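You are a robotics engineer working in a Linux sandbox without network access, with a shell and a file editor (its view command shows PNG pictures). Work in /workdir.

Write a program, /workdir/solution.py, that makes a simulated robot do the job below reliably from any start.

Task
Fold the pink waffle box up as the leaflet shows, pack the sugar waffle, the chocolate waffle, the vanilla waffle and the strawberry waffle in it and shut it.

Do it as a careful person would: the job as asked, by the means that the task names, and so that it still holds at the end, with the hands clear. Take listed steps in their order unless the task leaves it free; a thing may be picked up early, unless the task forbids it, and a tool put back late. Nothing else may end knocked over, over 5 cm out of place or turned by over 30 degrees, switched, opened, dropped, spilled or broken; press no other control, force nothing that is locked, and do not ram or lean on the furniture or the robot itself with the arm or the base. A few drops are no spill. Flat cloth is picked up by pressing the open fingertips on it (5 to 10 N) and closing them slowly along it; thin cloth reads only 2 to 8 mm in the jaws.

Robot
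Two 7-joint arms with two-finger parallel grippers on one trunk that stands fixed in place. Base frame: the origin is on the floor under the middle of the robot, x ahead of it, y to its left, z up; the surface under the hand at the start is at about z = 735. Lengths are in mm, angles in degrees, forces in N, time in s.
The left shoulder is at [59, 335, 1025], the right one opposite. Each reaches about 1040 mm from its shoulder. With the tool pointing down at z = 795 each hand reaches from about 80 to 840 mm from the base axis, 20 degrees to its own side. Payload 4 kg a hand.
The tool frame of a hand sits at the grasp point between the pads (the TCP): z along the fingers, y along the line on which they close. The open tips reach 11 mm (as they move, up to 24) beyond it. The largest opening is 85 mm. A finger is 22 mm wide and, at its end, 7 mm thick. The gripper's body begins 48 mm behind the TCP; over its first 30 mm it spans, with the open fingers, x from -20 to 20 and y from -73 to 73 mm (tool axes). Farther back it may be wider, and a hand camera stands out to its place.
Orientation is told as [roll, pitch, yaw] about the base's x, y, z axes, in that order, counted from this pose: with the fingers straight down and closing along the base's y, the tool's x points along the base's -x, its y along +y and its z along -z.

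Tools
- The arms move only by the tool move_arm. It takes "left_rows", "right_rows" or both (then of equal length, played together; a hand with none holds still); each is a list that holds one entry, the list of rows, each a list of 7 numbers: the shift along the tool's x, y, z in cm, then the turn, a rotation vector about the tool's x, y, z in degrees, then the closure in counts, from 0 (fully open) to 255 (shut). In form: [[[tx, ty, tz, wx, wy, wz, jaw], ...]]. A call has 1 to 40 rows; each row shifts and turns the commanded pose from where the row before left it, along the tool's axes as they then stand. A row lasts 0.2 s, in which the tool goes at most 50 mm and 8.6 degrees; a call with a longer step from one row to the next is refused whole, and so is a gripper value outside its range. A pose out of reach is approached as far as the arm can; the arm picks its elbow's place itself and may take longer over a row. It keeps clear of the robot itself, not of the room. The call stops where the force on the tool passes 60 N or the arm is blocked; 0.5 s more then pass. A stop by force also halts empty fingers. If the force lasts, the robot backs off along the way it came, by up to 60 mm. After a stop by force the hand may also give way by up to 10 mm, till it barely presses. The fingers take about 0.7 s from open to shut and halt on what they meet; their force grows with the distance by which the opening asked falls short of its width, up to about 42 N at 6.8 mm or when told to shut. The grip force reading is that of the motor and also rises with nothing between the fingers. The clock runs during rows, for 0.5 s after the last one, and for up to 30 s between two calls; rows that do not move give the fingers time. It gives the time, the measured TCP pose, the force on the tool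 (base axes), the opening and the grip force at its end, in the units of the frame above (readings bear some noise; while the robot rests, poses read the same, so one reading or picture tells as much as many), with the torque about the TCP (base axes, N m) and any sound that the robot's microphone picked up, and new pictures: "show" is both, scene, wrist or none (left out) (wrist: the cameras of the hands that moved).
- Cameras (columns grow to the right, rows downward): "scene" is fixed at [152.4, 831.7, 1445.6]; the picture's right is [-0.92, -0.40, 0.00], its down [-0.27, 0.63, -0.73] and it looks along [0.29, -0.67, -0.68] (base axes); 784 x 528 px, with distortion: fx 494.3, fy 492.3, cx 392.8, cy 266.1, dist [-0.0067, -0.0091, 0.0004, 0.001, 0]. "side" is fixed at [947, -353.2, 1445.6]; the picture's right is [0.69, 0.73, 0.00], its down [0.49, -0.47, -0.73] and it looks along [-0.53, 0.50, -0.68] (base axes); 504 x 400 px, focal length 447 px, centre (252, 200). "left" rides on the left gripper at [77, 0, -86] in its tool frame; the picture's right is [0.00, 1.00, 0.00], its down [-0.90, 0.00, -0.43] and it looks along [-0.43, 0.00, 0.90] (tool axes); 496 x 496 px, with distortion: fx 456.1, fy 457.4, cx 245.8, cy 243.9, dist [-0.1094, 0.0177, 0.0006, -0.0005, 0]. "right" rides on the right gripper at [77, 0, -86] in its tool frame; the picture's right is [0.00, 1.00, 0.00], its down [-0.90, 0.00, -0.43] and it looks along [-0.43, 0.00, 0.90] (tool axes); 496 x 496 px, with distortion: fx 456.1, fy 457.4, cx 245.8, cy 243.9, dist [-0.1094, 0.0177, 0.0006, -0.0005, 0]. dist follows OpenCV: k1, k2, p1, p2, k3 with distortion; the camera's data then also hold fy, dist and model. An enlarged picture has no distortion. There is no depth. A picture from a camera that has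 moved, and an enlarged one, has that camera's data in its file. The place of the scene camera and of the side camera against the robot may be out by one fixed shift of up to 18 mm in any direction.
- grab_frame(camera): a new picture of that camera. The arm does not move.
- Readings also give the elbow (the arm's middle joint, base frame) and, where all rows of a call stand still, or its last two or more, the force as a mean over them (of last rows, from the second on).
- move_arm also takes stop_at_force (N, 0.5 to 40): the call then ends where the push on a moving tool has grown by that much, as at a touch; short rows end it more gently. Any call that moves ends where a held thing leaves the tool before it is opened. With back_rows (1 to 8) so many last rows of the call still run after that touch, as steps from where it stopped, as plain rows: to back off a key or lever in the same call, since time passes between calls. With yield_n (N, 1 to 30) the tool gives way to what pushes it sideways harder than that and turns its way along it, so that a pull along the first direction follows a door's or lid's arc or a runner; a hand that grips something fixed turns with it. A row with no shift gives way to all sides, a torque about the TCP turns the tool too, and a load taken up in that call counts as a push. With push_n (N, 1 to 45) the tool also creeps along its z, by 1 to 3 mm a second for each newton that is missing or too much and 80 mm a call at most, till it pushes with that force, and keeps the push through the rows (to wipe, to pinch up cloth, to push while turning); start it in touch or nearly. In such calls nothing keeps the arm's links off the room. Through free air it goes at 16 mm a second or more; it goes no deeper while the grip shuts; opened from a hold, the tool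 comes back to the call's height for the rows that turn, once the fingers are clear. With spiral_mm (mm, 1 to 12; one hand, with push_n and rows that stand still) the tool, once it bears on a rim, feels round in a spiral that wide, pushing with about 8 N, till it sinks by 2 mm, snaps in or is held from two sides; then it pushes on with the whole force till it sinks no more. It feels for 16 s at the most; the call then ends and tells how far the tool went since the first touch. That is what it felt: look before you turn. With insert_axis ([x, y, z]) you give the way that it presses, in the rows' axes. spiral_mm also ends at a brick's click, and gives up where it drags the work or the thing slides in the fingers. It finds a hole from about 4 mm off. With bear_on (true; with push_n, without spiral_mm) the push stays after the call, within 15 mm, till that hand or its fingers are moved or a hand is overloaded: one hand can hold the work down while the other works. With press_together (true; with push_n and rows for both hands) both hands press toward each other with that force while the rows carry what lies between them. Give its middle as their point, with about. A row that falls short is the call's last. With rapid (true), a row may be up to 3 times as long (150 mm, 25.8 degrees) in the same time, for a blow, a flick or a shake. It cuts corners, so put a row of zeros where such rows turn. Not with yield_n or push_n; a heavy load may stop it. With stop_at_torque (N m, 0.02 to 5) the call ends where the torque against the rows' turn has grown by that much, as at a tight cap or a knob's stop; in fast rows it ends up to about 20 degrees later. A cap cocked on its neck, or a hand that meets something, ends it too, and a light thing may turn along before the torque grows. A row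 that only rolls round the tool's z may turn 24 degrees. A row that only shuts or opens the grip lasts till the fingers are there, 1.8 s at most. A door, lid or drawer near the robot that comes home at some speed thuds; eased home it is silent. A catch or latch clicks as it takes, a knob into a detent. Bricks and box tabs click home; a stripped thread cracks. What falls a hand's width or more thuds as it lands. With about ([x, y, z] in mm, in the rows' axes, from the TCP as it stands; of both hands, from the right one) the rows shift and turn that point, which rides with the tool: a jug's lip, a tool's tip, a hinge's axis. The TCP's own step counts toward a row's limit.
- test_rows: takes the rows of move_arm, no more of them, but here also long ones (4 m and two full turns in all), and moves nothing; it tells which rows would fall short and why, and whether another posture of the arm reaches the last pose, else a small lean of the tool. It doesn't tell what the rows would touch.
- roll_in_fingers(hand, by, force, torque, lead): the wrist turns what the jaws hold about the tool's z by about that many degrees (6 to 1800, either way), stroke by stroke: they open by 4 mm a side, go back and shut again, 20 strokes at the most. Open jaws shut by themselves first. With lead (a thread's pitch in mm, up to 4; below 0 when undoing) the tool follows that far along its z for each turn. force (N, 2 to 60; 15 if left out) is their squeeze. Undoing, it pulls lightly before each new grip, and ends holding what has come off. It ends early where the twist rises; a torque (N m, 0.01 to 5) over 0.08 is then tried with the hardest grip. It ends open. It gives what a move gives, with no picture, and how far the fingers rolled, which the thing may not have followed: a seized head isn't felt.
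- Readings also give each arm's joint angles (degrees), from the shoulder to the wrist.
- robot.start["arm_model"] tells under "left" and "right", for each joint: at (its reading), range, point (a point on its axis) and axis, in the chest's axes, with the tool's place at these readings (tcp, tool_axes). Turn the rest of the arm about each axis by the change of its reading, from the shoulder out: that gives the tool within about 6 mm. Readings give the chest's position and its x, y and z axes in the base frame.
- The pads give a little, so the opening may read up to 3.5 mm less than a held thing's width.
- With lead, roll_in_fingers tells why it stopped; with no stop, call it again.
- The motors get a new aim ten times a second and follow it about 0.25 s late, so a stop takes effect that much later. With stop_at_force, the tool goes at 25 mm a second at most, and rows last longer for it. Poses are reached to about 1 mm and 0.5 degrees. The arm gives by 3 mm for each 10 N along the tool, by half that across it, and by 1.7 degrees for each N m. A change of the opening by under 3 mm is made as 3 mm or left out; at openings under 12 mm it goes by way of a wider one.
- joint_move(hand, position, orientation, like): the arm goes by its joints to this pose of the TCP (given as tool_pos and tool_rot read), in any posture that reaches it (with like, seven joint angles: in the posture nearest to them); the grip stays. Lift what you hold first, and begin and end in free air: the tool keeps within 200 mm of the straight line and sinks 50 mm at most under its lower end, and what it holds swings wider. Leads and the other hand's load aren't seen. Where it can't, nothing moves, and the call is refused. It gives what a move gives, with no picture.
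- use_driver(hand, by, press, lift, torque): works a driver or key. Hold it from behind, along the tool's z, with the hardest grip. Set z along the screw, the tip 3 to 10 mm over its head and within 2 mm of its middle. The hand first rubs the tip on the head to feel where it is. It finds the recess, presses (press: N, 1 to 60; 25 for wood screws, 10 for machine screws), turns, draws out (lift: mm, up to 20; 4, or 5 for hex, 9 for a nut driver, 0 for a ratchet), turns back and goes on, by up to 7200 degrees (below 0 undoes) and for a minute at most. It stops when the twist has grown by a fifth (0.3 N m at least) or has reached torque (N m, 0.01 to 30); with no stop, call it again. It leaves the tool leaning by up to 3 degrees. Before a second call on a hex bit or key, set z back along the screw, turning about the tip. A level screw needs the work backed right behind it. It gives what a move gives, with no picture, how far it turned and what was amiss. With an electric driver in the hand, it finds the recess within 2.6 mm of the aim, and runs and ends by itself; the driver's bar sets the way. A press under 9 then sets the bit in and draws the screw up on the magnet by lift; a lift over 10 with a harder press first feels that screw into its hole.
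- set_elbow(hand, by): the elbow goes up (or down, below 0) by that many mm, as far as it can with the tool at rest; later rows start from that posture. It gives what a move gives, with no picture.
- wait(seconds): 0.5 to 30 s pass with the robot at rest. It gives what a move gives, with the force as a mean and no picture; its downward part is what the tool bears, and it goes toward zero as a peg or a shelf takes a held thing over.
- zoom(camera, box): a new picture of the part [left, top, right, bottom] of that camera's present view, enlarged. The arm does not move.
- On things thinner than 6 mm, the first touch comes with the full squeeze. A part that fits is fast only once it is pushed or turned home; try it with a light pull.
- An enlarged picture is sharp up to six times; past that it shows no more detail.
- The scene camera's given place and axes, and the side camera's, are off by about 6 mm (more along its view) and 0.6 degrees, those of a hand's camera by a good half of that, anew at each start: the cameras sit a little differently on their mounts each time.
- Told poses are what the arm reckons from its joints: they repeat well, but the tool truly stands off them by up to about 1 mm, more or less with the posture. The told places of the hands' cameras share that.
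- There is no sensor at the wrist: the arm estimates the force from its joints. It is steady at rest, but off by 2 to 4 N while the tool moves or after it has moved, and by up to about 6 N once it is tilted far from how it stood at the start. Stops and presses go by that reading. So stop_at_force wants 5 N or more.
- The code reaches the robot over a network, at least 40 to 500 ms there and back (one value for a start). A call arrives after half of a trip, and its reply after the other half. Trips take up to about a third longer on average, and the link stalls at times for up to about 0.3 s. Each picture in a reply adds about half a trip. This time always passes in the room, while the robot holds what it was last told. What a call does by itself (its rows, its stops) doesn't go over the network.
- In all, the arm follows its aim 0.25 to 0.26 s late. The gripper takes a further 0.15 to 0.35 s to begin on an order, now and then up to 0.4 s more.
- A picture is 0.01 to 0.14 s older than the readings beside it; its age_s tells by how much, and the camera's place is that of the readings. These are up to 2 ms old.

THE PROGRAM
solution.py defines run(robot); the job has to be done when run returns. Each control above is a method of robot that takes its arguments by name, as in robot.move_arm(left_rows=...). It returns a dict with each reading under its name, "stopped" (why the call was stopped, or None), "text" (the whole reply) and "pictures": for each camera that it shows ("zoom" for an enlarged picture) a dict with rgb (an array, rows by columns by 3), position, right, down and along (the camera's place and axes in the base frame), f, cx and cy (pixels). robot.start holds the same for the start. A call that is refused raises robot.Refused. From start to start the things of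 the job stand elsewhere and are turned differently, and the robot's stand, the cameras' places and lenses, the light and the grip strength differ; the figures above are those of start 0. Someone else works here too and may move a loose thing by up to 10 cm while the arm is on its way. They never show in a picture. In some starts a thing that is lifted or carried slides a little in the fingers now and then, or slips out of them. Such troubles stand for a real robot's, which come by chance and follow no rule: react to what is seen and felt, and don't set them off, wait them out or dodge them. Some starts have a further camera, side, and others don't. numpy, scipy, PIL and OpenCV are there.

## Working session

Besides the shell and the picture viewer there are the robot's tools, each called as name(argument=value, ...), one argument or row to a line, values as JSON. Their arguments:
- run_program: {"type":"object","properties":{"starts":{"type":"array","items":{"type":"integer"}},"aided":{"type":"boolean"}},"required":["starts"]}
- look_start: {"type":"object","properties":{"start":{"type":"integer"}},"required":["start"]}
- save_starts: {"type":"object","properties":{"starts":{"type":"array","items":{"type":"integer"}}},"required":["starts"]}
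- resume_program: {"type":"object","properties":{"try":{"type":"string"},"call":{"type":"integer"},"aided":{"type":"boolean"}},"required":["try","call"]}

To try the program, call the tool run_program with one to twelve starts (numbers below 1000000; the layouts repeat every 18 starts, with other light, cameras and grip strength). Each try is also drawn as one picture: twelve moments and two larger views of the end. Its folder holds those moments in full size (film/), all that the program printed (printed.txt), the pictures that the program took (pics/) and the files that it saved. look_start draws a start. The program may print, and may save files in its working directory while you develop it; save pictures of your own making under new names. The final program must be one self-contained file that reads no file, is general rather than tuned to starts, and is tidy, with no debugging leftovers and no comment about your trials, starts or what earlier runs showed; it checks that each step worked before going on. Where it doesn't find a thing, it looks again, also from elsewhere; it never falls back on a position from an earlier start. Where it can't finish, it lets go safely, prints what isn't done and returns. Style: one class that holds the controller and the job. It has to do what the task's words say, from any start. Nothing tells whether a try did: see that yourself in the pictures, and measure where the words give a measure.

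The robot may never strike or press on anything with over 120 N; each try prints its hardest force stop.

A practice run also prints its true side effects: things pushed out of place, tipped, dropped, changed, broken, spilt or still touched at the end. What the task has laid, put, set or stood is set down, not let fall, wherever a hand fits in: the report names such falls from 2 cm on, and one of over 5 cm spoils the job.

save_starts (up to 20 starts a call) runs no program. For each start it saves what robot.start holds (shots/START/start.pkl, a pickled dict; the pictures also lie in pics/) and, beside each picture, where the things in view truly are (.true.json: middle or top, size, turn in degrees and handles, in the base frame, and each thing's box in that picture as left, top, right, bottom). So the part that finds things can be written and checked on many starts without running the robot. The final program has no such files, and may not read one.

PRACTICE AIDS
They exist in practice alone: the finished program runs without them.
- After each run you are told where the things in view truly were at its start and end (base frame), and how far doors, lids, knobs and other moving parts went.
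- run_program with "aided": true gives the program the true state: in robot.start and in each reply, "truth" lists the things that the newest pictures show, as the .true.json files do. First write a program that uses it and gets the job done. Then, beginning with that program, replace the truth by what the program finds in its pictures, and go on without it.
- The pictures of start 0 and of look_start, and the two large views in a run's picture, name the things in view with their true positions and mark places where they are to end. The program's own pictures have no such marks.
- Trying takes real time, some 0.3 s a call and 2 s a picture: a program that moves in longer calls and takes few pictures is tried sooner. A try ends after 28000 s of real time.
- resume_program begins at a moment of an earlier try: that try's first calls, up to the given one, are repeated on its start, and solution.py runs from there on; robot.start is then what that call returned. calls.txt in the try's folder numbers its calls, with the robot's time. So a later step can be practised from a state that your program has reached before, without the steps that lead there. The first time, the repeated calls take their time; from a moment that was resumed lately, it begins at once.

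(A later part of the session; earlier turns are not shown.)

```bash
cd /workdir && cat src_v2/a_head.py src_v2/b_arm.py
```

```text
"""Folds a roll-front waffle box from its flat blank, packs four waffles in it and shuts it.

Box frame: origin on the table under the middle of the box's floor, y from the front wall to the lid,
x across and away from the robot, z up. A pose on the table is (x, y, yaw).
Lengths are in mm, angles in degrees, forces in N.
"""
import re

import cv2
import numpy as np
from scipy.optimize import least_squares
from scipy.spatial.transform import Rotation

LEFT, RIGHT = "left", "right"
ACROSS, UP = np.array([1.0, 0.0, 0.0]), np.array([0.0, 0.0, 1.0])
TOOL_DOWN = np.diag([-1.0, 1.0, -1.0])
TABLE = 735.0

# The arms and their grippers.
FULL_OPENING = 85.0
PAD_HALF_WIDTH, PAD_THICKNESS = 11.0, 6.5
GIVE_SIDEWAYS, GIVE_DOWN = 0.7, 0.6
WRIST_TO_TCP, SHORTEST_REACH, LONGEST_REACH = 309.5, 252.0, 700.0
PRESSING_REACH, PRESSING_MOMENT = 835.0, 25000.0
MIDDLE_YAW = {LEFT: 120.0, RIGHT: -100.0}

# How far the mount of a fixed camera and that of a hand's camera may be off: shifts, then turns.
MOUNT_DOUBT = (np.array([6.0, 6.0, 8.0, 0.3, 0.3, 0.3]), np.array([1.5, 1.5, 2.0, 0.15, 0.15, 0.15]))

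# The card's colour shows this far beyond its edges.
FRINGE = 1.7

# The blank, measured between the middles of its creases.
CARD = 2.0
HALF_X, HALF_Y = 106.3, 85.5
WALL, RIM, INNER = 48.5, 5.7, 45.5
EAR_Y = 82.7
LID, LID_HALF_X, WING, FLAP = 161.5, 102.0, 38.5, 40.0
LID_Y = HALF_Y + WALL


def strip(root, end, length):
    """The outline of a panel with these half widths at its crease and at its end."""
    return np.array([(-root, 0.0), (root, 0.0), (end, length), (-end, length)])


FRONT_EAR = np.array([(1.2, 0.0), (45.6, 0.0), (45.6, 40.0), (35.2, 58.3), (1.2, 58.3)])
BACK_EAR = np.array([(1.2, 0.0), (45.6, 0.0), (45.6, 37.0), (35.6, 54.6), (1.2, 54.6)])
WING_OUTLINE = np.array([(4.5, 0.0), (157.0, 0.0), (139.6, 39.8), (51.5, 39.8), (34.0, 31.0), (19.5, 20.3), (10.0, 10.0)])

# Each panel: the one it hangs on, its crease's place and heading there, and its outline (x along the crease).
PANELS = {
    "floor": (None, (0.0, 0.0), 0.0, strip(HALF_X, HALF_X, 2 * HALF_Y) - (0.0, HALF_Y)),
    "far wall": ("floor", (HALF_X, 0.0), -90.0, strip(EAR_Y, EAR_Y, 47.7)),
    "near wall": ("floor", (-HALF_X, 0.0), 90.0, strip(EAR_Y, EAR_Y, 47.7)),
    "far front ear": ("far wall", (EAR_Y, 0.0), -90.0, FRONT_EAR * (-1, 1)),
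    "far back ear": ("far wall", (-EAR_Y, 0.0), 90.0, BACK_EAR),
    "near front ear": ("near wall", (-EAR_Y, 0.0), 90.0, FRONT_EAR),
    "near back ear": ("near wall", (EAR_Y, 0.0), -90.0, BACK_EAR * (-1, 1)),
    "front wall": ("floor", (0.0, -HALF_Y), 180.0, strip(105.5, 105.5, WALL)),
    "rim": ("front wall", (0.0, WALL), 0.0, strip(102.5, 102.5, RIM)),
    "inner wall": ("rim", (0.0, RIM), 0.0, strip(102.5, 100.3, INNER + 0.5)),
    "back wall": ("floor", (0.0, HALF_Y), 0.0, strip(105.5, 105.5, WALL)),
    "lid": ("back wall", (0.0, WALL), 0.0, strip(LID_HALF_X, LID_HALF_X, LID)),
    "far wing": ("lid", (LID_HALF_X, 0.0), -90.0, WING_OUTLINE * (-1, 1)),
    "near wing": ("lid", (-LID_HALF_X, 0.0), 90.0, WING_OUTLINE),
    "flap": ("lid", (0.0, LID), 0.0, strip(96.3, 85.2, FLAP + 0.7)),
}

# The other things: half sizes, and the leaflet's face from the middle of its foot.
TRAY = np.array([85.0, 125.0, 12.0])
WAFFLE = np.array([42.0, 27.5, 20.0])
POCKET_PITCH = np.array([15.6, 16.3])
LEAFLET_HALF_WIDTH, LEAFLET_SLOPE = 210.0, 0.506

# How the waffles' ridges look: their lightness against the lightest part, their redness and their yellowness.
FLAVOURS = {"sugar": (0.88, 0.47, 0.8), "chocolate": (0.52, 0.48, 0.34),
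            "vanilla": (0.84, 0.12, 0.2), "strawberry": (0.88, 0.56, 0.02)}

# Where each waffle goes in the box, and how the hand leans there so that its knuckles clear the nearest wall.
BEDS = {"sugar": (47.5, 40.0, -3.0), "chocolate": (-47.5, 40.0, -3.0),
        "vanilla": (47.5, -27.0, 6.0), "strawberry": (-47.5, -27.0, 6.0)}

# The fingertips' heights with a waffle, and the grip that holds it without leaving a dent.
CARRYING_HEIGHT, SHIFTING_HEIGHT, LOWEST_HEIGHT = 70.0, 45.0, 7.0
EMPTY_GRIP, LIGHT_GRIP = 0.8, (2.2, 6.5)

# Where the box is taken to slide it: hand, place in the box frame, yaw, and the fingertips' height.
HANDLES = {"far wall": (LEFT, HALF_X, 0.0, 90.0, 14.0), "near wall": (LEFT, -HALF_X, 0.0, 90.0, 14.0),
           "front wall": (RIGHT, 0.0, RIM / 2 - HALF_Y, 0.0, 26.0)}

# The outermost places of the hands in each step: hand, fingertips in the box frame, yaw, lean toward +y, opening.
STATIONS = {
    "far wall": [(RIGHT, -70, 0, 2, -90, -20, 85), (LEFT, 176, 0, 0, 0, 0, 70), (LEFT, 110, 0, 14, 90, 0, 45)],
    "near wall": [(RIGHT, 30, 0, 2, -90, -20, 85), (LEFT, -176, 0, 0, 0, 0, 70)],
    "back ears": [(RIGHT, 0, -35, 2, -90, -20, 85), (LEFT, 141, 123, 17, 90, 0, 22), (LEFT, -141, 123, 17, 90, 0, 22)],
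    "front ears": [(RIGHT, 141, -123, 17, -90, -12, 22), (RIGHT, -141, -123, 17, -90, 0, 22)],
    "front wall": [(RIGHT, 0, -206, 0, -90, 0, 60), (RIGHT, 0, -60, 9, 0, 0, 40), (LEFT, 110, 0, 14, 90, 0, 45)],
    "far wing": [(RIGHT, -62, 219, 2, -90, -36, 85), (LEFT, 162, 229, 0, 0, 0, 55), (LEFT, 110, 0, 14, 90, 0, 45)],
    "near wing": [(RIGHT, 25, 219, 2, -90, -36, 85), (LEFT, -162, 229, 0, 0, 0, 55)],
    "flap": [(RIGHT, 0, 195, 2, -90, -36, 85), (LEFT, 0, 356, 0, 270, 0, 70)],
    "back wall": [(LEFT, 102, 208, 52, 90, 50, 30), (LEFT, 102, 73, 77, 90, -40, 0)],
    "packing": [(RIGHT, 46, 40, 12, 0, 0, 58), (RIGHT, -46, -27, 16, 0, 0, 58)],
    "lid": [(LEFT, 0, 348, 45, 180, 33, 76), (LEFT, 0, 55, 26, 180, 33, 76)],
}
# The steps that are best done at one place, with the pose of the box that suits the arms best.
STAGES = [(("far wall", "near wall", "back ears", "front ears", "front wall"), (480.0, 220.0, 0.0)),
          (("far wing", "near wing", "flap", "back wall", "packing", "lid"), (480.0, 50.0, 0.0))]


def sin(angle):
    return np.sin(np.radians(angle))


def cos(angle):
    return np.cos(np.radians(angle))


def turn(axis, angle):
    """The matrix of a turn about an axis."""
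    return cv2.Rodrigues(np.radians(angle) * np.asarray(axis, float))[0]


def wrap(angle, period=360.0):
    return (angle + period / 2) % period - period / 2


def attitude(yaw, lean_x=0.0, lean_y=0.0):
    """Tool axes for fingers that point down, with the wrist leaning toward +x and +y."""
    return turn([-lean_y, lean_x, 0.0], 1.0) @ turn(UP, yaw) @ TOOL_DOWN


def attitude_of(axes):
    """The yaw and the two leans that give these tool axes."""
    back = -axes[:, 2]
    lean = np.degrees(np.arccos(np.clip(back[2], -1, 1))) * back[:2] / max(np.hypot(*back[:2]), 1e-9)
    upright = turn([lean[1], -lean[0], 0.0], 1.0) @ axes @ TOOL_DOWN
    return np.array([np.degrees(np.arctan2(upright[1, 0], upright[0, 0])), *lean])


def tip_reach(opening):
    """How far the fingertips stand beyond the TCP."""
    return 23.7 - 0.94 * (56.96 - np.sqrt(57.15 ** 2 - (opening / 2 - 4.7) ** 2))


def hand_corners(opening):
    """The outermost points of a hand and its camera, in the tool frame."""
    tip, knuckle = tip_reach(opening), opening / 2 + 33.0
    half = np.array([(11, opening / 2 + PAD_THICKNESS, tip), (-11, opening / 2 + PAD_THICKNESS, tip),
                     (20, knuckle, tip - 37), (-20, knuckle, tip - 37), (20, max(knuckle, 62), -45), (-20, max(knuckle, 62), -45),
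                     (-55, 20, -104), (99, 17, -85), (78, 47, -140)])
    return np.vstack([half, half * (1, -1, 1)])


def placed(poses, points):
    """Points of a thing in the base frame, for one pose of it or for an array of poses."""
    x, y, yaw = np.moveaxis(np.asarray(poses, float)[..., None], -2, 0)
    u, v, w = np.asarray(points, float).T
    return np.stack([x + u * cos(yaw) - v * sin(yaw), y + u * sin(yaw) + v * cos(yaw), TABLE + w + 0 * x], -1)


def within(pose, points):
    """Points of the base frame in the frame of a thing."""
    return (points - [pose[0], pose[1], TABLE]) @ turn(UP, pose[2])


def grid(*axes):
    """All combinations of these values, one to a row."""
    return np.stack(np.meshgrid(*axes, indexing="ij"), -1).reshape(-1, len(axes))


def steps(reach, step):
    return np.arange(-(reach // step), reach // step + 1) * step


def panel_frames(angles):
    """The axes and the origin of each panel in the box frame, with the creases at these angles."""
    frames = {None: (np.eye(3), CARD / 2 * UP)}
    for name, (parent, crease, heading, _) in PANELS.items():
        axes, origin = frames[parent]
        frames[name] = axes @ turn(UP, heading) @ turn(ACROSS, angles[name]), origin + axes[:, :2] @ crease
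    return np.array([frames[name][0] for name in PANELS]), np.array([frames[name][1] for name in PANELS])


def folded(angles, panels, points):
    """Points, each given in the frame of its panel, in the box frame."""
    axes, origins = panel_frames(angles)
    return np.einsum("nij,nj->ni", axes[panels], points) + origins[panels]


def edge_points(spacing):
    """Points along the panels' outlines: their panels, places and directions."""
    rows = []
    for panel, (*_, outline) in enumerate(PANELS.values()):
        for start, end in zip(outline, np.roll(outline, -1, 0)):
            length = np.linalg.norm(end - start)
            rows += [(panel, *(start + (end - start) * (i + 0.5) / (length // spacing)), 0.0, *(end - start) / length, 0.0)
                     for i in range(int(length // spacing))]
    rows = np.array(rows)
    return rows[:, 0].astype(int), rows[:, 1:4], rows[:, 4:]


# ---------------------------------------------------------------- pictures

def make_view(camera, picture):
    """A picture without its distortion, with its pixels sorted by colour."""
    lens = np.array([[picture["f"], 0, picture["cx"]], [0, picture.get("fy", picture["f"]), picture["cy"]], [0, 0, 1]], float)
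    rgb = cv2.undistort(np.ascontiguousarray(picture["rgb"]), lens, np.array(picture.get("dist", np.zeros(5)), float))
    red, green, blue = np.moveaxis(cv2.GaussianBlur(rgb.astype(np.float32), (0, 0), 0.8) + 4.0, -1, 0)
    redness, yellowness = np.log(red / green), np.log(green / blue)
    return {"camera": camera, "lens": lens, "rgb": rgb, "redness": redness, "yellowness": yellowness, "light": green,
            "position": np.array(picture["position"], float),
            "axes": np.array([picture["right"], picture["down"], picture["along"]], float),
            "pink": (redness > 0.24) & (yellowness < 0.3) & (red > 40),
            "wood": (redness > 0.18) & (yellowness > 0.36) & (red > 40),
            "blue": (redness < -0.03) & (yellowness < 0.05) & (green > 15) & (green < 90),
            "white": (np.abs(redness) < 0.17) & (yellowness < 0.3) & (green > 95)}


def in_camera(view, mount, points):
    """Points in a camera's axes, given its mount's error: a shift and a rotation vector."""
    return ((points - view["position"]) @ view["axes"].T - mount[:3]) @ turn(mount[3:], 1.0)


def to_pixels(view, points):
    """Where points, given in a camera's axes, show in its picture."""
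    depth = np.where(points[..., 2:] > 10.0, points[..., 2:], 1e-3)
    return points[..., :2] / depth * view["lens"].diagonal()[:2] + view["lens"][:2, 2]


def sample(image, pixels):
    """The picture's values at these pixels, interpolated; zero outside it."""
    flat = np.clip(pixels.reshape(-1, 2), -9, 9999).astype(np.float32)
    flat = np.vstack([flat, np.zeros((1000 - len(flat) % 1000, 2), np.float32)]).reshape(-1, 1000, 2)
    values = cv2.remap(image.astype(np.float32), flat, None, cv2.INTER_LINEAR)
    return values.ravel()[:pixels.size // 2].reshape(pixels.shape[:-1])


def silhouette(view, polygons):
    """The pixels that polygons, given in a camera's axes, cover."""
    mask = np.zeros(view["pink"].shape, np.uint8)
    for polygon in polygons:
        corners = []
        for start, end in zip(polygon, np.roll(polygon, -1, 0)):
            if start[2] > 15.0:
                corners.append(start)
            if (start[2] > 15.0) != (end[2] > 15.0):
                corners.append(start + (end - start) * (15.0 - start[2]) / (end[2] - start[2]))
        if corners:
            cv2.fillPoly(mask, [np.round(to_pixels(view, np.array(corners)) * 8).astype(np.int32)], 1, shift=3)
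    return mask


def soften(misses, scale):
    """Residuals whose squares grow slowly beyond this scale, so that false matches count little."""
    return np.sign(misses) * scale * np.sqrt(np.log1p((misses / scale) ** 2))


class WaffleBoxJob:
    """The controller of the two arms and the job that they do."""

    def __init__(self, robot):
        self.robot = robot
        self.reading = robot.start
        chest = np.array(robot.start["chest axes"], float).T
        self.shoulder = {hand: robot.start["chest position"] + chest @ robot.start["arm_model"][hand]["point"][1] for hand in (LEFT, RIGHT)}
        self.aim = {hand: self.pose(hand) for hand in (LEFT, RIGHT)}
        self.opening = {hand: FULL_OPENING for hand in (LEFT, RIGHT)}
        self.relief = {}
        self.clicks = 0
        self.carrying = False
        self.laid = set()
        self.mounts = {camera: np.zeros(6) for camera in robot.start["pictures"]}
        self.angles = dict.fromkeys(PANELS, 0.0)
        self.box, self.tray, self.leaflet = np.zeros(3), None, None

    # ---------------------------------------------------------------- arms

    def pose(self, hand):
        """The measured TCP and tool axes."""
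        angles = Rotation.from_euler("xyz", self.reading[hand + "_tool_rot"], degrees=True)
        return np.array(self.reading[hand + "_tool_pos"], float), angles.as_matrix() @ TOOL_DOWN

    def force(self, hand):
        return np.array(self.reading[hand + "_wrist_force"], float)

    def move(self, hand, way, step=45.0, **options):
        """Goes straight through the waypoints (TCP, axes[, opening]); a repeated one waits for a row.

        Tells whether the hand got to the end. Card that slides off the fingers stops a call, but not the move;
        nor does a waffle that only slides in them.
        """
        place, axes = self.aim[hand]
        poses, rows = [], []
        for goal, goal_axes, *opening in way:
            self.opening[hand] = opening[0] if opening else self.opening[hand]
            jaw = int(round(255 * (1 - self.opening[hand] / FULL_OPENING)))
            rotation = Rotation.from_matrix(axes.T @ goal_axes).as_rotvec(degrees=True)
            count = int(max(1, np.ceil(np.linalg.norm(goal - place) / step), np.ceil(np.linalg.norm(rotation) / 8.0)))
            shift, rotation = (goal - place) / count, rotation / count
            for _ in range(count):
                rows.append([*map(float, axes.T @ shift / 10), *map(float, rotation), jaw])
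                place, axes = place + shift, axes @ turn(rotation, 1.0)
                poses.append((place, axes, self.opening[hand]))
        self.aim[hand] = place, axes
        for first in range(0, len(rows), 40):
            self.reading = self.robot.move_arm(**{hand + "_rows": [rows[first:first + 40]]}, **options)
            self.clicks += str(self.reading.get("heard")).count("click")
            if self.carrying and self.reading[hand + "_gripper_force"] < EMPTY_GRIP:
                self.carrying = False
                raise RuntimeError("a waffle has slipped out of the fingers")
            if self.reading["stopped"] or "out of reach" in self.reading["text"]:
                self.aim[hand] = self.pose(hand)
                slid = re.search(r"row (\d+).*held thing", self.reading["stopped"] or "")
                if not slid:
                    return False
                return self.move(hand, poses[first + int(slid[1]):] or poses[-1:], step, **options)
        return True

    def shift(self, hand, by, step=45.0, **options):
        place, axes = self.aim[hand]
        return self.move(hand, [(place + by, axes)], step, **options)

    def rest(self, seconds):
        self.reading = self.robot.wait(seconds=seconds)

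    def travel(self, hand, goal, goal_axes, opening=None, height=130.0):
        """Rises to this height over the table, crosses over, turning the way the wrist allows, and comes down."""
        place, axes = self.aim[hand]
        level = TABLE + height + tip_reach(0.0)
        start = np.array([place[0], place[1], max(place[2], level)])
        end = np.array([goal[0], goal[1], max(goal[2], level)])
        first, last = attitude_of(axes), attitude_of(goal_axes)
        first[0], last[0] = MIDDLE_YAW[hand] + wrap(np.array([first[0], last[0]]) - MIDDLE_YAW[hand])
        count = int(max(np.linalg.norm(end - start) / 44, np.linalg.norm(last - first) / 7.8)) + 1
        way = [(start + t * (end - start), attitude(*(first + t * (last - first)))) for t in np.linspace(0, 1, count + 1)]
        opening = self.opening[hand] if opening is None else opening
        way = [way[0]] + [(*pose, opening) for pose in way[1:] + [(goal, goal_axes)]]
        if not self.move(hand, way):
            raise RuntimeError(f"the {hand} hand did not get to its place")

    def swing_to(self, hand, goal, goal_axes):
        """Goes by the joints to a pose in free air, into a posture with the elbow outward and room for the wrist to turn."""
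        mirror = 1.0 if hand == RIGHT else -1.0
        bearing = mirror * np.degrees(np.arctan2(*(goal - self.shoulder[hand])[1::-1]))
        like = [bearing - 20.0, 35.0, -30.0, 85.0, 15.0, 65.0, min(160.0 + mirror * attitude_of(goal_axes)[0] - bearing, 165.0)]
        orientation = Rotation.from_matrix(goal_axes @ TOOL_DOWN).as_euler("xyz", degrees=True)
        try:
            self.reading = self.robot.joint_move(hand=hand, position=goal.tolist(), orientation=orientation.tolist(), like=[*map(float, like)])
        except self.robot.Refused:
            self.travel(hand, goal, goal_axes)
        self.aim[hand] = self.pose(hand)

    # ---------------------------------------------------------------- box frame

    def at(self, x, y, z):
        """A point of the box frame in the base frame."""
        return np.array([*self.box[:2], TABLE]) + self.along(x, y, z)

    def along(self, x, y, z):
        """A vector of the box frame in the base frame."""
        return turn(UP, self.box[2]) @ [x, y, z]

    def axes(self, yaw, lean_x=0.0, lean_y=0.0):
        """An attitude that is told in the box frame."""
        return turn(UP, self.box[2]) @ attitude(yaw, lean_x, lean_y)

    @staticmethod
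    def tip_at(point, axes, opening):
        """The TCP pose that puts the middle between the fingertips over a point, their lowest corner at its height."""
        drop = PAD_HALF_WIDTH * abs(axes[2, 0]) + (opening / 2 + PAD_THICKNESS) * abs(axes[2, 1])
        return point + drop * UP - tip_reach(opening) * axes[:, 2], axes

    def confirm_box(self):
        """Refines the box's pose from new views; it must not have changed much."""
        before = self.box
        if not self.locate_box(self.take()) or np.linalg.norm(self.box - before) > 12.0:
            raise RuntimeError("the box is not where it was")

    def approach(self, hand, goal, goal_axes, opening, height=70.0):
        """Travels to over a pose at the box, and comes down if the box is still there."""
        self.travel(hand, np.array([*goal[:2], TABLE + height + tip_reach(0.0)]), goal_axes, opening, height)
        self.confirm_box()
        if not self.move(hand, [(goal, goal_axes)]):
            raise RuntimeError(f"the {hand} hand met something over the box")

    def hold(self, hand, x, y, axes, push=34.0, against=(0.0, 0.0), height=70.0, level=CARD):
        """Presses the card on the table with both fingertips, till that hand is lifted off.

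        The arm pushes sideways as it gives; that push is taken out, or turned against the one to come.
        """
        self.approach(hand, *self.tip_at(self.at(x, y, level + 3), axes, FULL_OPENING), FULL_OPENING, height)
        free = self.force(hand)
        most = min(push, PRESSING_MOMENT / np.linalg.norm((self.aim[hand][0] - self.shoulder[hand])[:2]))
        for push in (float(most), 0.8 * float(most)):
            press = dict(push_n=push, bear_on=True, insert_axis=[float(v) for v in -UP @ axes])
            self.move(hand, [self.aim[hand]] * 4, **press)
            sideways = (self.force(hand) - free - self.along(*against, 0.0)) * [1, 1, 0]
            if self.move(hand, [(self.aim[hand][0] + GIVE_SIDEWAYS * sideways, axes)] * 3, **press):
                break
        self.relief[hand] = GIVE_DOWN * push * UP - GIVE_SIDEWAYS * sideways
        self.confirm_box()
        if (self.force(hand) - free)[2] < 0.4 * push:
            raise RuntimeError(f"the {hand} hand does not hold the box down")

    def lift_off(self, hand):
        """Unloads a hand that presses along the way it was loaded, so that it drags nothing, and lifts it."""
        start = self.pose(hand)[0]
        place, axes = self.aim[hand]
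        eased = place + self.relief.pop(hand, 0.0)
        self.move(hand, [(eased, axes), (eased + 25.0 * UP, axes)], step=10.0)
        for _ in range(2):
            self.aim[hand] = self.pose(hand)
            if self.aim[hand][0][2] > start[2] + 12:
                break
            self.shift(hand, 25.0 * UP, step=12.5)
        self.aim[hand] = self.pose(hand)

    def drag(self, wall, goal):
        """Takes the box by a standing wall and slides it to a new pose (x, y, yaw)."""
        hand, x, y, yaw, tips = HANDLES[wall]
        axes = self.axes(yaw)
        place = self.tip_at(self.at(x, y, tips), axes, 0.0)[0]
        over = place + 4.0 * self.along(*np.sign([x, y]), 0.0)
        self.approach(hand, over, axes, 45.0)
        self.move(hand, [(over, axes, 20.0), (place, axes, 0.0)] + [(place, axes)] * 4)
        origin = self.at(0, 0, 0)
        change = np.r_[goal[:2] - self.box[:2], 0.0]
        swing = wrap(goal[2] - self.box[2])
        way = [(origin + t * change + turn(UP, t * swing) @ (place - origin), turn(UP, t * swing) @ axes)
               for t in np.linspace(0, 1, 2 + int(max(np.linalg.norm(change) / 20, abs(swing) / 4)))]
        self.box = np.array(goal, float)
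        self.move(hand, way + way[-1:] + [(*way[-1], 45.0)] * 4)
```

```bash
cd /workdir && cat src_v2/c_see.py
```

```text
    # ---------------------------------------------------------------- finding things

    def seen(self, view, points):
        """Points of the base frame in the axes of a view's camera."""
        return in_camera(view, self.mounts[view["camera"]], points)

    def agreement(self, views, colour, poses, inside, outside=None):
        """For each pose of a thing: how well its points show in its colour, and those around it as table."""
        score = np.zeros(len(poses))
        for view in views:
            own, wood = view[colour].astype(np.float32), view["wood"].astype(np.float32)
            for points, image in ((inside, own - 2 * wood), (outside, 0.5 * wood - own)):
                for first in range(0, len(poses) * (points is not None), 5000):
                    pixels = to_pixels(view, self.seen(view, placed(poses[first:first + 5000], points)))
                    score[first:first + 5000] += sample(image, pixels).mean(1)
        return score

    def search(self, views, colour, around, reach, swing, inside, outside=None, step=12.0):
        """The pose of a thing that agrees best with the views, and how well it does."""
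        best = np.asarray(around, float)
        for _ in range(3):
            poses = best + grid(steps(reach, step), steps(reach, step), steps(swing, step / 3))
            score = self.agreement(views, colour, poses, inside, outside)
            best = poses[np.argmax(score - 1e-5 * np.linalg.norm(poses - best, axis=1))]
            reach, swing, step = 1.5 * step, step / 2, step / 3
        return best, score.max()

    def patch(self, views, colour, size, height=0.0):
        """The middle of the square of this size, on the table in reach, that shows most of a colour."""
        xs, ys = np.arange(150.0, 900.0, 10.0), np.arange(-600.0, 800.0, 10.0)
        points = grid(xs, ys, [TABLE + height])
        votes = sum(sample(view[colour] - 1.0 * view["wood"], to_pixels(view, self.seen(view, points))) for view in views)
        votes = cv2.blur(np.maximum(votes, -0.2).reshape(len(xs), len(ys)), (int(size / 10),) * 2)
        return np.array([*points[np.argmax(votes), :2], 0.0])

    def box_points(self):
        """Points all over the box as it is folded now, in the box frame."""
        panels, points, _ = edge_points(24.0)
        middles = np.array([[*outline.mean(0), 0.0] for *_, outline in PANELS.values()])
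        return folded(self.angles, panels, points + 0.05 * (middles[panels] - points))

    def box_mask(self, view):
        """The pixels of a view that the box should cover."""
        faces = [np.c_[outline, np.full(len(outline), side * CARD / 2)] @ axes.T + origin
                 for axes, origin, (*_, outline) in zip(*panel_frames(self.angles), PANELS.values()) for side in (-1, 1)]
        return silhouette(view, [self.seen(view, placed(self.box, face)) for face in faces])

    def outline_matches(self, view, reach):
        """Pairs the box's outline, as it should show, with the nearest edges between pink and table.

        Gives the points' panels, their places in them, the outline's normals and the edges' pixels.
        """
        panels, points, directions = edge_points(5.0)

        def shown(which, local):
            return self.seen(view, placed(self.box, folded(self.angles, which, local)))

        mask = self.box_mask(view)
        middle = shown(panels, points)
        pixels = to_pixels(view, middle)
        normals = (to_pixels(view, shown(panels, points + directions)) - pixels)[:, ::-1] * (1, -1)
        normals /= np.linalg.norm(normals, axis=1, keepdims=True) + 1e-9
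        normals *= np.sign(sample(mask, pixels - 4 * normals) - sample(mask, pixels + 4 * normals))[:, None]
        face = np.sign(np.sum((to_pixels(view, shown(panels, points + UP)) - pixels) * normals, 1))
        points = points + face[:, None] * CARD / 2 * UP
        pixels = to_pixels(view, shown(panels, points))
        keep = (middle[:, 2] > 40) & (sample(mask, pixels + 2 * normals) < 0.2) & (sample(mask, pixels - 4 * normals) > 0.8)
        keep &= sample(mask, pixels + 7 * normals) < 0.2

        scale = view["lens"][0, 0] / np.maximum(middle[:, 2], 40.0)
        fringe = (FRINGE * scale + 0.3)[:, None] * normals
        offsets = steps(min(45.0, np.max(scale[keep], initial=1.0) * reach + 2.0), 1.0)
        line = (pixels + fringe)[:, None] + offsets[:, None] * normals[:, None]
        level = sample(view["yellowness"], line) - 0.33
        inward = (2.5 + 1.5 * scale)[:, None, None] * normals[:, None]
        edge = (level < 0) & (np.roll(level, -1, 1) >= 0) & (np.abs(offsets) < scale[:, None] * reach + 1.0)
        edge &= (sample(view["pink"], line - inward) > 0.9) & (sample(view["wood"], line + 3 * normals[:, None]) > 0.9)
        edge[:, -1] = False
        rows = np.flatnonzero(keep & edge.any(1))
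        nearest = np.argmin(np.where(edge, np.abs(offsets + 0.5), np.inf), 1)[rows]
        offset = offsets[nearest] + level[rows, nearest] / (level[rows, nearest] - level[rows, nearest + 1])
        return panels[rows], points[rows], normals[rows], pixels[rows] + offset[:, None] * normals[rows]

    def fit_box(self, views, creases=(), cameras=(), reaches=(12.0, 6.0, 3.0)):
        """Fits the box's pose, the angles of some creases and the mounts of some cameras to its outline.

        Gives the length of outline that agrees.
        """
        def state():
            return np.r_[self.box, [self.angles[name] for name in creases], *[self.mounts[name] for name in cameras]]

        def adopt(values):
            self.box = values[:3].copy()
            self.angles.update(zip(creases, values[3:]))
            self.mounts.update(zip(cameras, values[3 + len(creases):].reshape(-1, 6).copy()))

        def misses(values):
            adopt(values)
            result = []
            for view, (panels, points, normals, pixels) in zip(views, matches):
                shown = self.seen(view, placed(self.box, folded(self.angles, panels, points)))
                scale = view["lens"][0, 0] / shown[:, 2]
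                result.append(np.sum((to_pixels(view, shown) - pixels) * normals, 1) / np.hypot(0.8, 0.7 * scale))
            return np.concatenate(result)

        expected = np.r_[state()[:3 + len(creases)], np.zeros(6 * len(cameras))]
        doubt = np.r_[3.0, 3.0, 1.0, [4.0] * len(creases), *[MOUNT_DOUBT[name in (LEFT, RIGHT)] for name in cameras]]
        for reach in reaches:
            matches = [self.outline_matches(view, reach) for view in views]
            softness = max(1.0, reach / 4)
            fit = least_squares(lambda values: np.r_[soften(misses(values), softness), (values - expected) / doubt],
                                state(), method="lm", diff_step=1e-5, x_scale=doubt, ftol=1e-4)
            agreeing = np.abs(misses(fit.x)) < 1.5
        return 5.0 * agreeing.sum()

    def true_cameras(self, views):
        """Fits the cameras' mounts to the box's outline: first on the hands, then the fixed ones, which may be far off."""
        near = [view for view in views if view["camera"] in (LEFT, RIGHT)]
        self.box, _ = self.search(near, "pink", self.box, 60.0, 8.0, self.box_points())
        self.fit_box(near, cameras=(LEFT, RIGHT), reaches=(25.0, 12.0))
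        for camera in self.mounts.keys() - {LEFT, RIGHT}:
            own = [view for view in views if view["camera"] == camera]
            shown, _ = self.search(own, "pink", self.box, 72.0, 0.0, self.box_points())
            self.mounts[camera][:3] += own[0]["axes"][:, :2] @ (self.box - shown)[:2]
        self.fit_box(views, cameras=list(self.mounts), reaches=(12.0, 12.0, 6.0, 3.0))

    def take(self, *cameras):
        """New views from these cameras, or from all."""
        return [make_view(name, self.robot.grab_frame(camera=name)["pictures"][name]) for name in cameras or self.mounts]

    def track(self, views, colour, pose, inside, outside=None):
        """A thing's pose, which is changed only where another one agrees clearly better with the views."""
        best, score = self.search(views, colour, pose, 120.0, 30.0, inside, outside, step=15.0)
        return best if score > self.agreement(views, colour, pose[None], inside, outside)[0] + 0.25 else pose

    def on_table_colour(self, view):
        """The share of the box's points that a view shows as table, of those that it shows as table or box."""
        pixels = to_pixels(view, self.seen(view, placed(self.box, self.box_points())))
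        wood, pink = sample(view["wood"], pixels).sum(), sample(view["pink"], pixels).sum()
        return wood / (wood + pink + 30.0)

    def scan_crease(self, views, crease):
        """Sets a crease to the angle with which the box covers most pink and least table."""
        expected, scores = self.angles[crease], {}
        for angle in np.r_[expected, np.arange(0.0, 125.0, 8.0)]:
            self.angles[crease] = angle
            scores[angle] = -2.0 * abs(angle - expected)
            for view in views:
                mask = self.box_mask(view).astype(bool)
                area = (np.linalg.norm(view["position"] - self.at(0, 0, 0)) / view["lens"][0, 0]) ** 2
                scores[angle] += min(area, 1.5) * (int(view["pink"][mask].sum()) - int(view["wood"][mask].sum()))
        self.angles[crease] = max(scores, key=scores.get)

    def locate_box(self, views, creases=()):
        """Updates the box's pose and the angles of these creases; tells whether the views bear them out.

        A lid that is nearly shut has no outline of its own, so its angle is told only by what it covers.
        """
        for crease in creases:
            self.scan_crease(views, crease)
        before = self.box
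        self.box = self.track(views, "pink", self.box, self.box_points())
        if self.box is not before:
            self.fit_box(views, reaches=(25.0, 12.0))
            for crease in creases:
                self.scan_crease(views, crease)
        outline = self.fit_box(views, [crease for crease in creases if crease != "lid"])
        return outline > 400.0 and max(map(self.on_table_colour, views)) < 0.3

    def locate_tray(self, views):
        """Finds the tray, or follows it if it has been moved."""
        ring = np.vstack([grid(np.linspace(-0.9, 0.9, 10), [-1, 1], [1]), grid([-1, 1], np.linspace(-0.9, 0.9, 10), [1])])
        points = np.vstack([ring * (TRAY - (4, 4, 2)), ring * (TRAY - (12, 12, 7))]), ring * (TRAY + (10, 10, -12))
        if self.tray is None:
            pose, score = self.search(views, "blue", self.patch(views, "blue", 200.0), 110.0, 90.0, *points)
            self.tray = pose if score > 0.6 else None
        else:
            self.tray = self.track(views, "blue", self.tray, *points)

    def locate_leaflet(self, views):
        """Finds the leaflet, or follows it if it has been moved."""
        across = np.linspace(-1, 1, 13) * (LEAFLET_HALF_WIDTH - 4)
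        face = grid(across, [3.0, 8.0, 50.0, 110.0])
        points = np.c_[LEAFLET_SLOPE * face[:, 1], face], grid([-5.0, -20.0], across, [0.0])
        if self.leaflet is None:
            middle = self.patch([view for view in views if view["camera"] in (LEFT, RIGHT)], "white", 200.0)
            pose, score = self.search(views, "white", middle - (100.0, 0.0, 0.0), 200.0, 45.0, *points, step=18.0)
            self.leaflet = pose if score > 0.6 else None
        else:
            self.leaflet = self.track(views, "white", self.leaflet, *points)

    def locate_neighbours(self, views):
        self.locate_tray(views)
        self.locate_leaflet(views)

    def find_waffles(self, view, middle, top=24.0, reach=220.0):
        """The waffles around a point whose tops lie about this high over the table: pose, top and flavour, clearest first.

        They are known by their five by three dark pockets, and told apart by the colour of the ridges.
        One whose pockets show clearly too large or too small lies higher or lower than that.
        """
        offsets = steps(reach, 1.0)
        pixels = to_pixels(view, self.seen(view, placed((*middle[:2], 0.0), grid(offsets, offsets, [top]))))
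        red = sample(view["rgb"][..., 0], pixels).reshape(len(offsets), -1)
        light = np.log(red + 8.0)
        depth = cv2.GaussianBlur(light, (0, 0), 5.0) - cv2.GaussianBlur(light, (0, 0), 1.3)
        contrast = np.sqrt(cv2.GaussianBlur(depth ** 2, (0, 0), 4.0) + 0.07 ** 2)
        depth = cv2.GaussianBlur(np.tanh(2.0 * depth / contrast), (0, 0), 1.0)
        pockets = grid(steps(2, 1.0), steps(1, 1.0), [0.0]) * (*POCKET_PITCH, 0.0)
        ridges = np.vstack([grid(np.arange(-2.5, 3), steps(1, 1.0), [0.0]), grid(steps(2, 1.0), np.arange(-1.5, 2), [0.0])])
        ridges *= (*POCKET_PITCH, 0.0)

        def score(poses, size=1.0):
            values = [sample(depth, placed(poses, size * points)[..., 1::-1] + reach).mean(1) for points in (pockets, ridges)]
            return values[0] - values[1]

        smooth = cv2.GaussianBlur(depth, (0, 0), 2.5)
        spots = np.argwhere((smooth == cv2.dilate(smooth, np.ones((7, 7)))) & (smooth > 0.3)) - reach
        poses = np.array([(*spot, yaw) for spot in spots for yaw in np.arange(0.0, 180.0, 4.0)]).reshape(-1, 3)
        waffles = []
        for pose in poses[np.argsort(-score(poses))[:200]]:
            for step in (1.0, 0.3):
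                near = pose + step * grid(*[steps(3, 1.0)] * 3)
                pose = near[np.argmax(score(near))]
            waffles.append(max((score(pose[None], size)[0], size, *pose) for size in 1.0 + steps(0.13, 0.02)))
        found = []
        for value, size, x, y, yaw in sorted(waffles, reverse=True):
            shown = np.array([middle[0] + x, middle[1] + y, yaw])
            point = np.array([*shown[:2], TABLE + top])
            if abs(size - 1.0) > 0.05:
                point = view["position"] + (point - view["position"]) / size
            pose, height = np.array([*point[:2], yaw]), point[2] - TABLE
            overlaps = any(np.all(np.abs(within(other, placed(pose, pockets))) < WAFFLE, 1).any() for other, *_ in found)
            if value > 1.15 and not overlaps:
                found.append((pose, height, self.flavour(view, placed(shown, size * ridges + top * UP))))
        return found

    def flavour(self, view, ridges):
        pixels = to_pixels(view, self.seen(view, ridges))
        light, redness, yellowness = (sample(view[name], pixels) for name in ("light", "redness", "yellowness"))
        look = np.array([np.median(light) / np.percentile(light, 85), np.median(redness), np.median(yellowness)])
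        return min(FLAVOURS, key=lambda flavour: np.linalg.norm(look - FLAVOURS[flavour]))
```

```bash
cd /workdir && cat src_v2/d_fold.py src_v2/e_lid.py
```

```text
    # ---------------------------------------------------------------- folding

    def flap_poses(self, hinge, outward, yaw, opening):
        """Gives a function for the poses of a hand that works on a flap with the sides of its two fingers.

        Its arguments: how far the fingers' near sides stand out from the crease, the height of their tips,
        by how much the first finger is higher than the second, and by how much it is nearer to the crease.
        """
        outward = turn(UP, self.box[2]) @ [*outward, 0.0]
        along = np.cross(UP, outward)
        span = opening + PAD_THICKNESS

        def pose(out, height, higher=0.0, nearer=0.0):
            axes = turn(outward, np.degrees(higher / span)) @ turn(UP, np.degrees(nearer / span)) @ self.axes(yaw)
            point = self.at(*hinge, height) + outward * (out + PAD_HALF_WIDTH)
            return point - tip_reach(opening) * axes[:, 2], axes

        return pose, outward

    def catch_edge(self, hand, pose, outward, length, opening, push=9.0, height=70.0):
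        """Gets the fingers' sides behind the edge of a flap that lies flat on the table.

        One finger bears on the edge and lifts it by friction; then the other, still down on the table,
        takes the edge over well above its tip. Gives the table's height, the edge's distance from the
        crease, and the rows of that handover.
        """
        lead = 5.0
        self.travel(hand, *pose(length + 10, 5.0, -0.8, lead), opening, height)
        free = self.force(hand)
        self.move(hand, [pose(length + 10, -5.0, -0.8, lead)], step=2.5, stop_at_force=6.0)
        floor = self.pose(hand)[0][2] - pose(length + 10, 0.0, -0.8, lead)[0][2] - 0.4
        out = length + lead / 2 - push * GIVE_SIDEWAYS
        self.move(hand, [pose(length + 8, floor, -0.8, lead), pose(out, floor, -0.8, lead)], step=2.5)
        for _ in range(2):
            missing = push - (self.force(hand) - free) @ outward
            if abs(missing) < 2.0:
                break
            out -= np.clip(missing * GIVE_SIDEWAYS, -4, 4)
            self.move(hand, [pose(out, floor, -0.8, lead)], step=2.5)
        way = [pose(out - 0.4 * t, floor + 3.5 * t, -0.8 + 7 * t, lead) for t in np.linspace(0.25, 1, 4)]
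        way += [pose(out - 0.4, floor + 3.5, 6.2, lead * t) for t in np.linspace(0.5, -1, 4)]
        way += [pose(out - 1.0 - 0.5 * t, floor + 3.5 + 2.5 * t, 6.2 * (1 - t), -lead) for t in np.linspace(0.33, 1, 3)]
        return floor, out - lead / 2 + push * GIVE_SIDEWAYS, way

    def fold_flap(self, hand, hinge, outward, length, angle, yaw, opening=70.0, dwell=7.0):
        """Folds a flat flap over to this angle and keeps it there till the crease has set."""
        pose, outward = self.flap_poses(hinge, outward, yaw, opening)
        floor, edge, way = self.catch_edge(hand, pose, outward, length, opening)
        overlap = 9.0
        for a in np.arange(25.0, 86.0, 6.0):
            squeeze = np.interp(a, [25, 45, 85], [6.5, 5.0, 1.0])
            way.append(pose(length * cos(a) + (edge - length) - squeeze, floor + length * sin(a) - overlap))
        radius = length - overlap - 2
        over = [pose(radius * cos(a) + (edge - length) - 1.0 * sin(a), floor + 1 + radius * sin(a) + 0.5 * cos(a))
                for a in np.linspace(92, angle, 2 + int((angle - 92) / 8))]
        self.move(hand, way + over)
        self.rest(dwell)
        self.move(hand, over[::-2] + [pose(18.0, floor + radius), pose(18.0, floor + length + 12)])

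    def fold_ear(self, hand, side, end, axes):
        """Swings an ear inward with one finger, while the other backs its side wall from outside."""
        angle = 146.0

        def pose(a, opening, gap=0.0):
            pushing = min(1.0, a / 90.0)
            inward = 40 * sin(a) - (gap + 10.0) * (1 - pushing) - PAD_THICKNESS * (a <= 90) * pushing
            along = 40 * cos(a) + PAD_HALF_WIDTH * pushing
            middle = self.at(side * (HALF_X - inward + opening / 2), end * (EAR_Y + along), 17.0)
            return (*self.tip_at(middle, axes, opening), opening)

        def backed(a):
            return max(40 * sin(a) + 2.0, 16.0)

        self.travel(hand, *pose(0.0, 22.0, 14.0), height=70.0)
        way = [pose(a, 22.0) for a in (0.0, 15.0, 30.0)] + [pose(30.0, opening) for opening in (29.0, 36.0, 43.0, 50.0, 50.0)]
        way += [pose(a, 50.0) for a in np.linspace(45, 105, 5)]
        way += [pose(a, backed(a) + 6 * (angle - a) / (angle - 105)) for a in np.linspace(105, angle, 5)[1:]]
        self.move(hand, way)
        self.rest(4.5)
        self.move(hand, [pose(120.0, 50.0), pose(100.0, 50.0), pose(80.0, 50.0), pose(62.0, 50.0)])

    def raise_front(self, hand):
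        """Lifts the front wall, with the rim and the inner wall that hang on it, off the table and stands it up."""
        length, opening = WALL + RIM + INNER, 60.0
        pose, outward = self.flap_poses((0, -HALF_Y), (0, -1), -90.0, opening)
        floor, edge, way = self.catch_edge(hand, pose, outward, length, opening, push=7.0)
        for a in np.arange(11.0, 88.0, 4.0):
            radius = np.interp(a, [10, 30], [length - 1, length - 3])
            squeeze = np.interp(a, [10, 45, 85], [5.0, 4.0, 1.0])
            overlap = np.interp(a, [10, 50, 85], [9.0, 11.0, 18.0])
            way.append(pose(radius * cos(a) + (edge - length) - squeeze, floor + radius * sin(a) - overlap))
        self.move(hand, way)
        self.rest(2.0)
        self.move(hand, [pose(40.0, 70.0), pose(100.0, 55.0), pose(115.0, 55.0)], step=20.0)

    def straddle(self, outer, height, opening, lean=0.0):
        """The pose of a hand across the front wall, given the y of its outer finger's pad."""
        return (*self.tip_at(self.at(0, outer + opening / 2 * cos(lean), height), self.axes(0, -8, lean), opening), opening)

    def roll_front(self, hand):
        """Rolls the inner wall over the ears with one finger, till the other has come down outside the front wall."""
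        self.move(hand, [self.straddle(-236.0, 55.0, 46.0)])
        way = [self.straddle(-196.0, 62.0, 46.0), self.straddle(-164.0, 74.0, 46.0)]
        way += [self.straddle(-129 + 38 * cos(a) - PAD_THICKNESS, 51 + 33 * sin(a), 46.0) for a in np.linspace(95, 0, 9)]
        self.move(hand, way, step=12.0)

    def regain_front(self, hand):
        """Stands a rolled front wall that has sprung back up again, with one finger over its inner wall."""
        self.travel(hand, *self.straddle(-175.0, 20.0, 40.0, -35.0), height=70.0)
        way = [self.straddle(-125.0, 20.0, 40.0, -35.0), self.straddle(-88.0, 32.0, 40.0, -35.0)]
        self.move(hand, way + [self.straddle(-88.0, 32.0, 40.0, lean) for lean in np.linspace(-30, 0, 7)], step=8.0)

    def pinch_front(self, hand):
        """Pinches the inner wall against the front wall.

        First the hand rises, so that the tabs ride over the floor; then it pinches again as it sinks, so that they enter their slots.
        """
        outer = -HALF_Y - CARD / 2
        place, axes = self.aim[hand]
        way = [(np.r_[place[:2], self.straddle(outer, 36.0, 46.0)[0][2]], axes), self.straddle(outer, 30.0, 38.0)]
        for _ in range(3):
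            if not self.move(hand, way + [self.straddle(outer, 8.0, 38.0)], step=5.0, stop_at_force=22.0):
                raise RuntimeError("the fingers met something at the front wall")
            way = [self.straddle(outer, 8.0, opening) for opening in np.linspace(34, 4, 7)]
            self.move(hand, way + [self.straddle(outer + 2.0, height, 4.0) for height in (8, 8, 10, 12, 14, 16, 16, 16)])
            if self.reading[hand + "_width"] < 10.5:
                break
            way = [self.straddle(outer, 16.0, 38.0)] * 4
        way = [self.straddle(outer - 6.0, height, 20.0) for height in (16, 16, 16, 16, 25, 34, 34, 30)]
        self.move(hand, way + [self.straddle(outer + 2.0, height, 4.0) for height in (26, 22, 18, 14, 10, 6, 6)])
        place, axes = self.pose(hand)
        self.move(hand, [(place, axes)] * 2 + [(place, axes, 30.0)] * 4 + [self.straddle(outer - 11.0, 80.0, 30.0)])

    def lock_front(self, hand):
        """Presses the rim down, till the inner wall's two tabs have clicked into their slots; that squares the sides."""
        over = self.tip_at(self.at(0, -HALF_Y + RIM / 2, WALL + 13), self.axes(0), 0.0)
        self.travel(hand, *over, 0.0, height=70.0)
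        self.move(hand, [over] * 3)
        for depth in (17.0, 12.0):
            if self.clicks < 2:
                self.shift(hand, -depth * UP, step=3.0, stop_at_force=25.0)
        self.move(hand, [over], step=15.0)
        if self.clicks < 2:
            raise RuntimeError("the inner wall's tabs have not clicked home")
        self.angles.update(dict.fromkeys(("far wall", "near wall", "far front ear", "near front ear"), 89.5))

    def make_wall(self, side):
        self.hold(RIGHT, -70 if side > 0 else 30, 0, self.axes(-90, 0, -20), against=(0 if side > 0 else 3, 0))
        self.fold_flap(LEFT, (side * HALF_X, 0), (side, 0), WALL, 140.0, 0.0)

    def make_ears(self, end):
        """Swings in those of the two ears at this end of the box that are not yet in."""
        if end > 0:
            self.hold(RIGHT, 0, -35, self.axes(-90, 0, -20), push=20.0)
        else:
            self.hold(LEFT, 0, 88, self.axes(0, 10), push=20.0)
        for side, name in ((1, "far"), (-1, "near")):
            if end > 0 and self.angles[name + " back ear"] < 60.0:
                self.fold_ear(LEFT, side, end, self.axes(90))
            if end < 0 and self.angles[name + " front ear"] < 60.0:
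                self.fold_ear(RIGHT, side, end, self.axes(-90, 0, -12 if side > 0 else 0))

    def make_front(self):
        self.hold(LEFT, 0, 88, self.axes(0, 10))
        self.clicks = 0
        if self.angles["rim"] + self.angles["inner wall"] < 50.0:
            self.raise_front(RIGHT)
            self.roll_front(RIGHT)
        elif self.angles["front wall"] < 70.0:
            self.regain_front(RIGHT)
        else:
            self.travel(RIGHT, *self.straddle(-97.5, 62.0, 46.0), height=70.0)
        self.pinch_front(RIGHT)
        self.lock_front(RIGHT)

    def make_wing(self, side):
        middle = LID_Y + 95.0
        self.travel(LEFT, self.at(side * 175, middle, 95), self.axes(0), 55.0, height=70.0)
        self.hold(RIGHT, -62 if side > 0 else 25, middle - 10, self.axes(-90, 0, -36), against=(0 if side > 0 else 3, 0))
        self.fold_flap(LEFT, (side * LID_HALF_X, middle), (side, 0), WING, 155.0, 0.0, opening=55.0)

    def make_flap(self):
        """Creases the lid's flap only so far that it still springs against the front wall, which keeps the lid shut."""
        self.travel(LEFT, self.at(0, 370, 95), self.axes(270), 70.0, height=70.0)
        self.hold(RIGHT, 0, 195, self.axes(-90, 0, -36), against=(0, 3))
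        self.fold_flap(LEFT, (0, LID_Y + LID), (0, 1), FLAP, 103.0, 270.0)

    def raise_back(self):
        """Takes the lid by a wing, close to the back wall, and swings it upright, which creases that wall."""
        self.hold(RIGHT, -22, 5, self.axes(-90, 0, -38), push=22.0)
        axes = self.axes(90, 0, 50)
        place = self.at(LID_HALF_X, LID_Y + 27, 14) - tip_reach(0.0) * axes[:, 2]
        hinge = self.at(0, HALF_Y, CARD / 2)

        def pose(angle, back=0.0):
            swing = turn(self.along(1, 0, 0), angle)
            return hinge + swing @ (place - back * axes[:, 2] - hinge), swing @ axes

        self.travel(LEFT, *pose(0.0, 60.0), 30.0, height=70.0)
        self.move(LEFT, [pose(0.0), (*pose(0.0), 0.0)] + [pose(0.0)] * 4)
        self.move(LEFT, [pose(a) for a in np.linspace(5, 90, 18)])
        self.rest(8.0)
        self.move(LEFT, [pose(a) for a in np.linspace(85, 50, 6)] + [(*pose(50.0), 30.0)] * 4 + [pose(50.0, 70.0)])

    def lid_pusher(self, angle, gap=0.0):
        """The pose in which the left hand's front finger holds the lid at this angle to the table.

        Up to 90 degrees the back wall swings with the lid. Toward the end the finger comes straight down,
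        and the hand's other finger passes behind the back wall, with this gap.
        """
        lean, opening = 33.0, 76.0
        axes = self.axes(180, 0, lean)
        wall, reach = min(angle, 90.0), opening * cos(lean) - 1.0 - gap
        radius = min(140.0, reach / max(-cos(angle), 1e-6))
        contact = np.array([HALF_Y + WALL * cos(wall) + radius * cos(angle) + sin(angle),
                            CARD / 2 + WALL * sin(wall) + radius * sin(angle) - cos(angle)])
        corner = opening / 2 + PAD_THICKNESS * (angle < 180.0 - lean)
        middle = contact + corner * np.array([cos(lean), -sin(lean)])
        return self.at(0, *middle) - tip_reach(opening) * axes[:, 2], axes, opening

    def flap_pusher(self, lid, slope, radius=28.0):
        """The pose in which the right hand's fingertips hold the flap at this slope, with the lid this far open."""
        lean = 28.0
        axes = self.axes(-90, 0, -lean)
        root = np.array([HALF_Y - LID * cos(lid), CARD / 2 + WALL + LID * sin(lid)])
        contact = root - radius * np.array([cos(slope), sin(slope)]) - [1.0, 0.0]
        middle = contact - PAD_HALF_WIDTH * np.array([cos(lean), sin(lean)])
        return self.at(0, *middle) - tip_reach(FULL_OPENING) * axes[:, 2], axes

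    def shut_lid(self):
        """Brings the lid over, tucks its flap in behind the front wall and presses it home."""
        self.hold(RIGHT, 0, -HALF_Y + 1.0, self.axes(-90, 0, -28), push=12.0, level=WALL - 1, height=90.0)
        place, axes, opening = self.lid_pusher(22.0)
        self.travel(LEFT, place + self.along(0, 50, 0), axes, opening, height=190.0)
        self.move(LEFT, [self.lid_pusher(a, 4.0) for a in np.arange(22.0, 123.0, 4.0)])
        self.lift_off(RIGHT)
        self.move(RIGHT, [self.flap_pusher(24.0, 10.0, 75.0)])
        self.move(LEFT, [self.lid_pusher(a, 4.0) for a in np.arange(126.0, 157.0, 3.0)] + [self.lid_pusher(156.0)])
        self.move(RIGHT, [self.flap_pusher(24.0, slope) for slope in np.arange(10.0, 91.0, 5.0)] + [self.flap_pusher(22.0, 88.0, 27.0)])
        for lid, radius in ((20.0, 30.0), (16.0, 30.0), (13.0, 24.0), (10.0, 16.0)):
            self.move(LEFT, [self.lid_pusher(180.0 - lid)])
            self.move(RIGHT, [self.flap_pusher(lid, 88.0, radius)])
        self.angles["flap"] = 85.0
        self.shift(RIGHT, self.along(0, -70, 30))
        self.move(LEFT, [self.lid_pusher(a) for a in np.arange(172.0, 186.0, 2.0)], stop_at_force=12.0)
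        self.rest(6.0)
        self.shift(LEFT, self.along(0, 10, 20), step=5.0)
```

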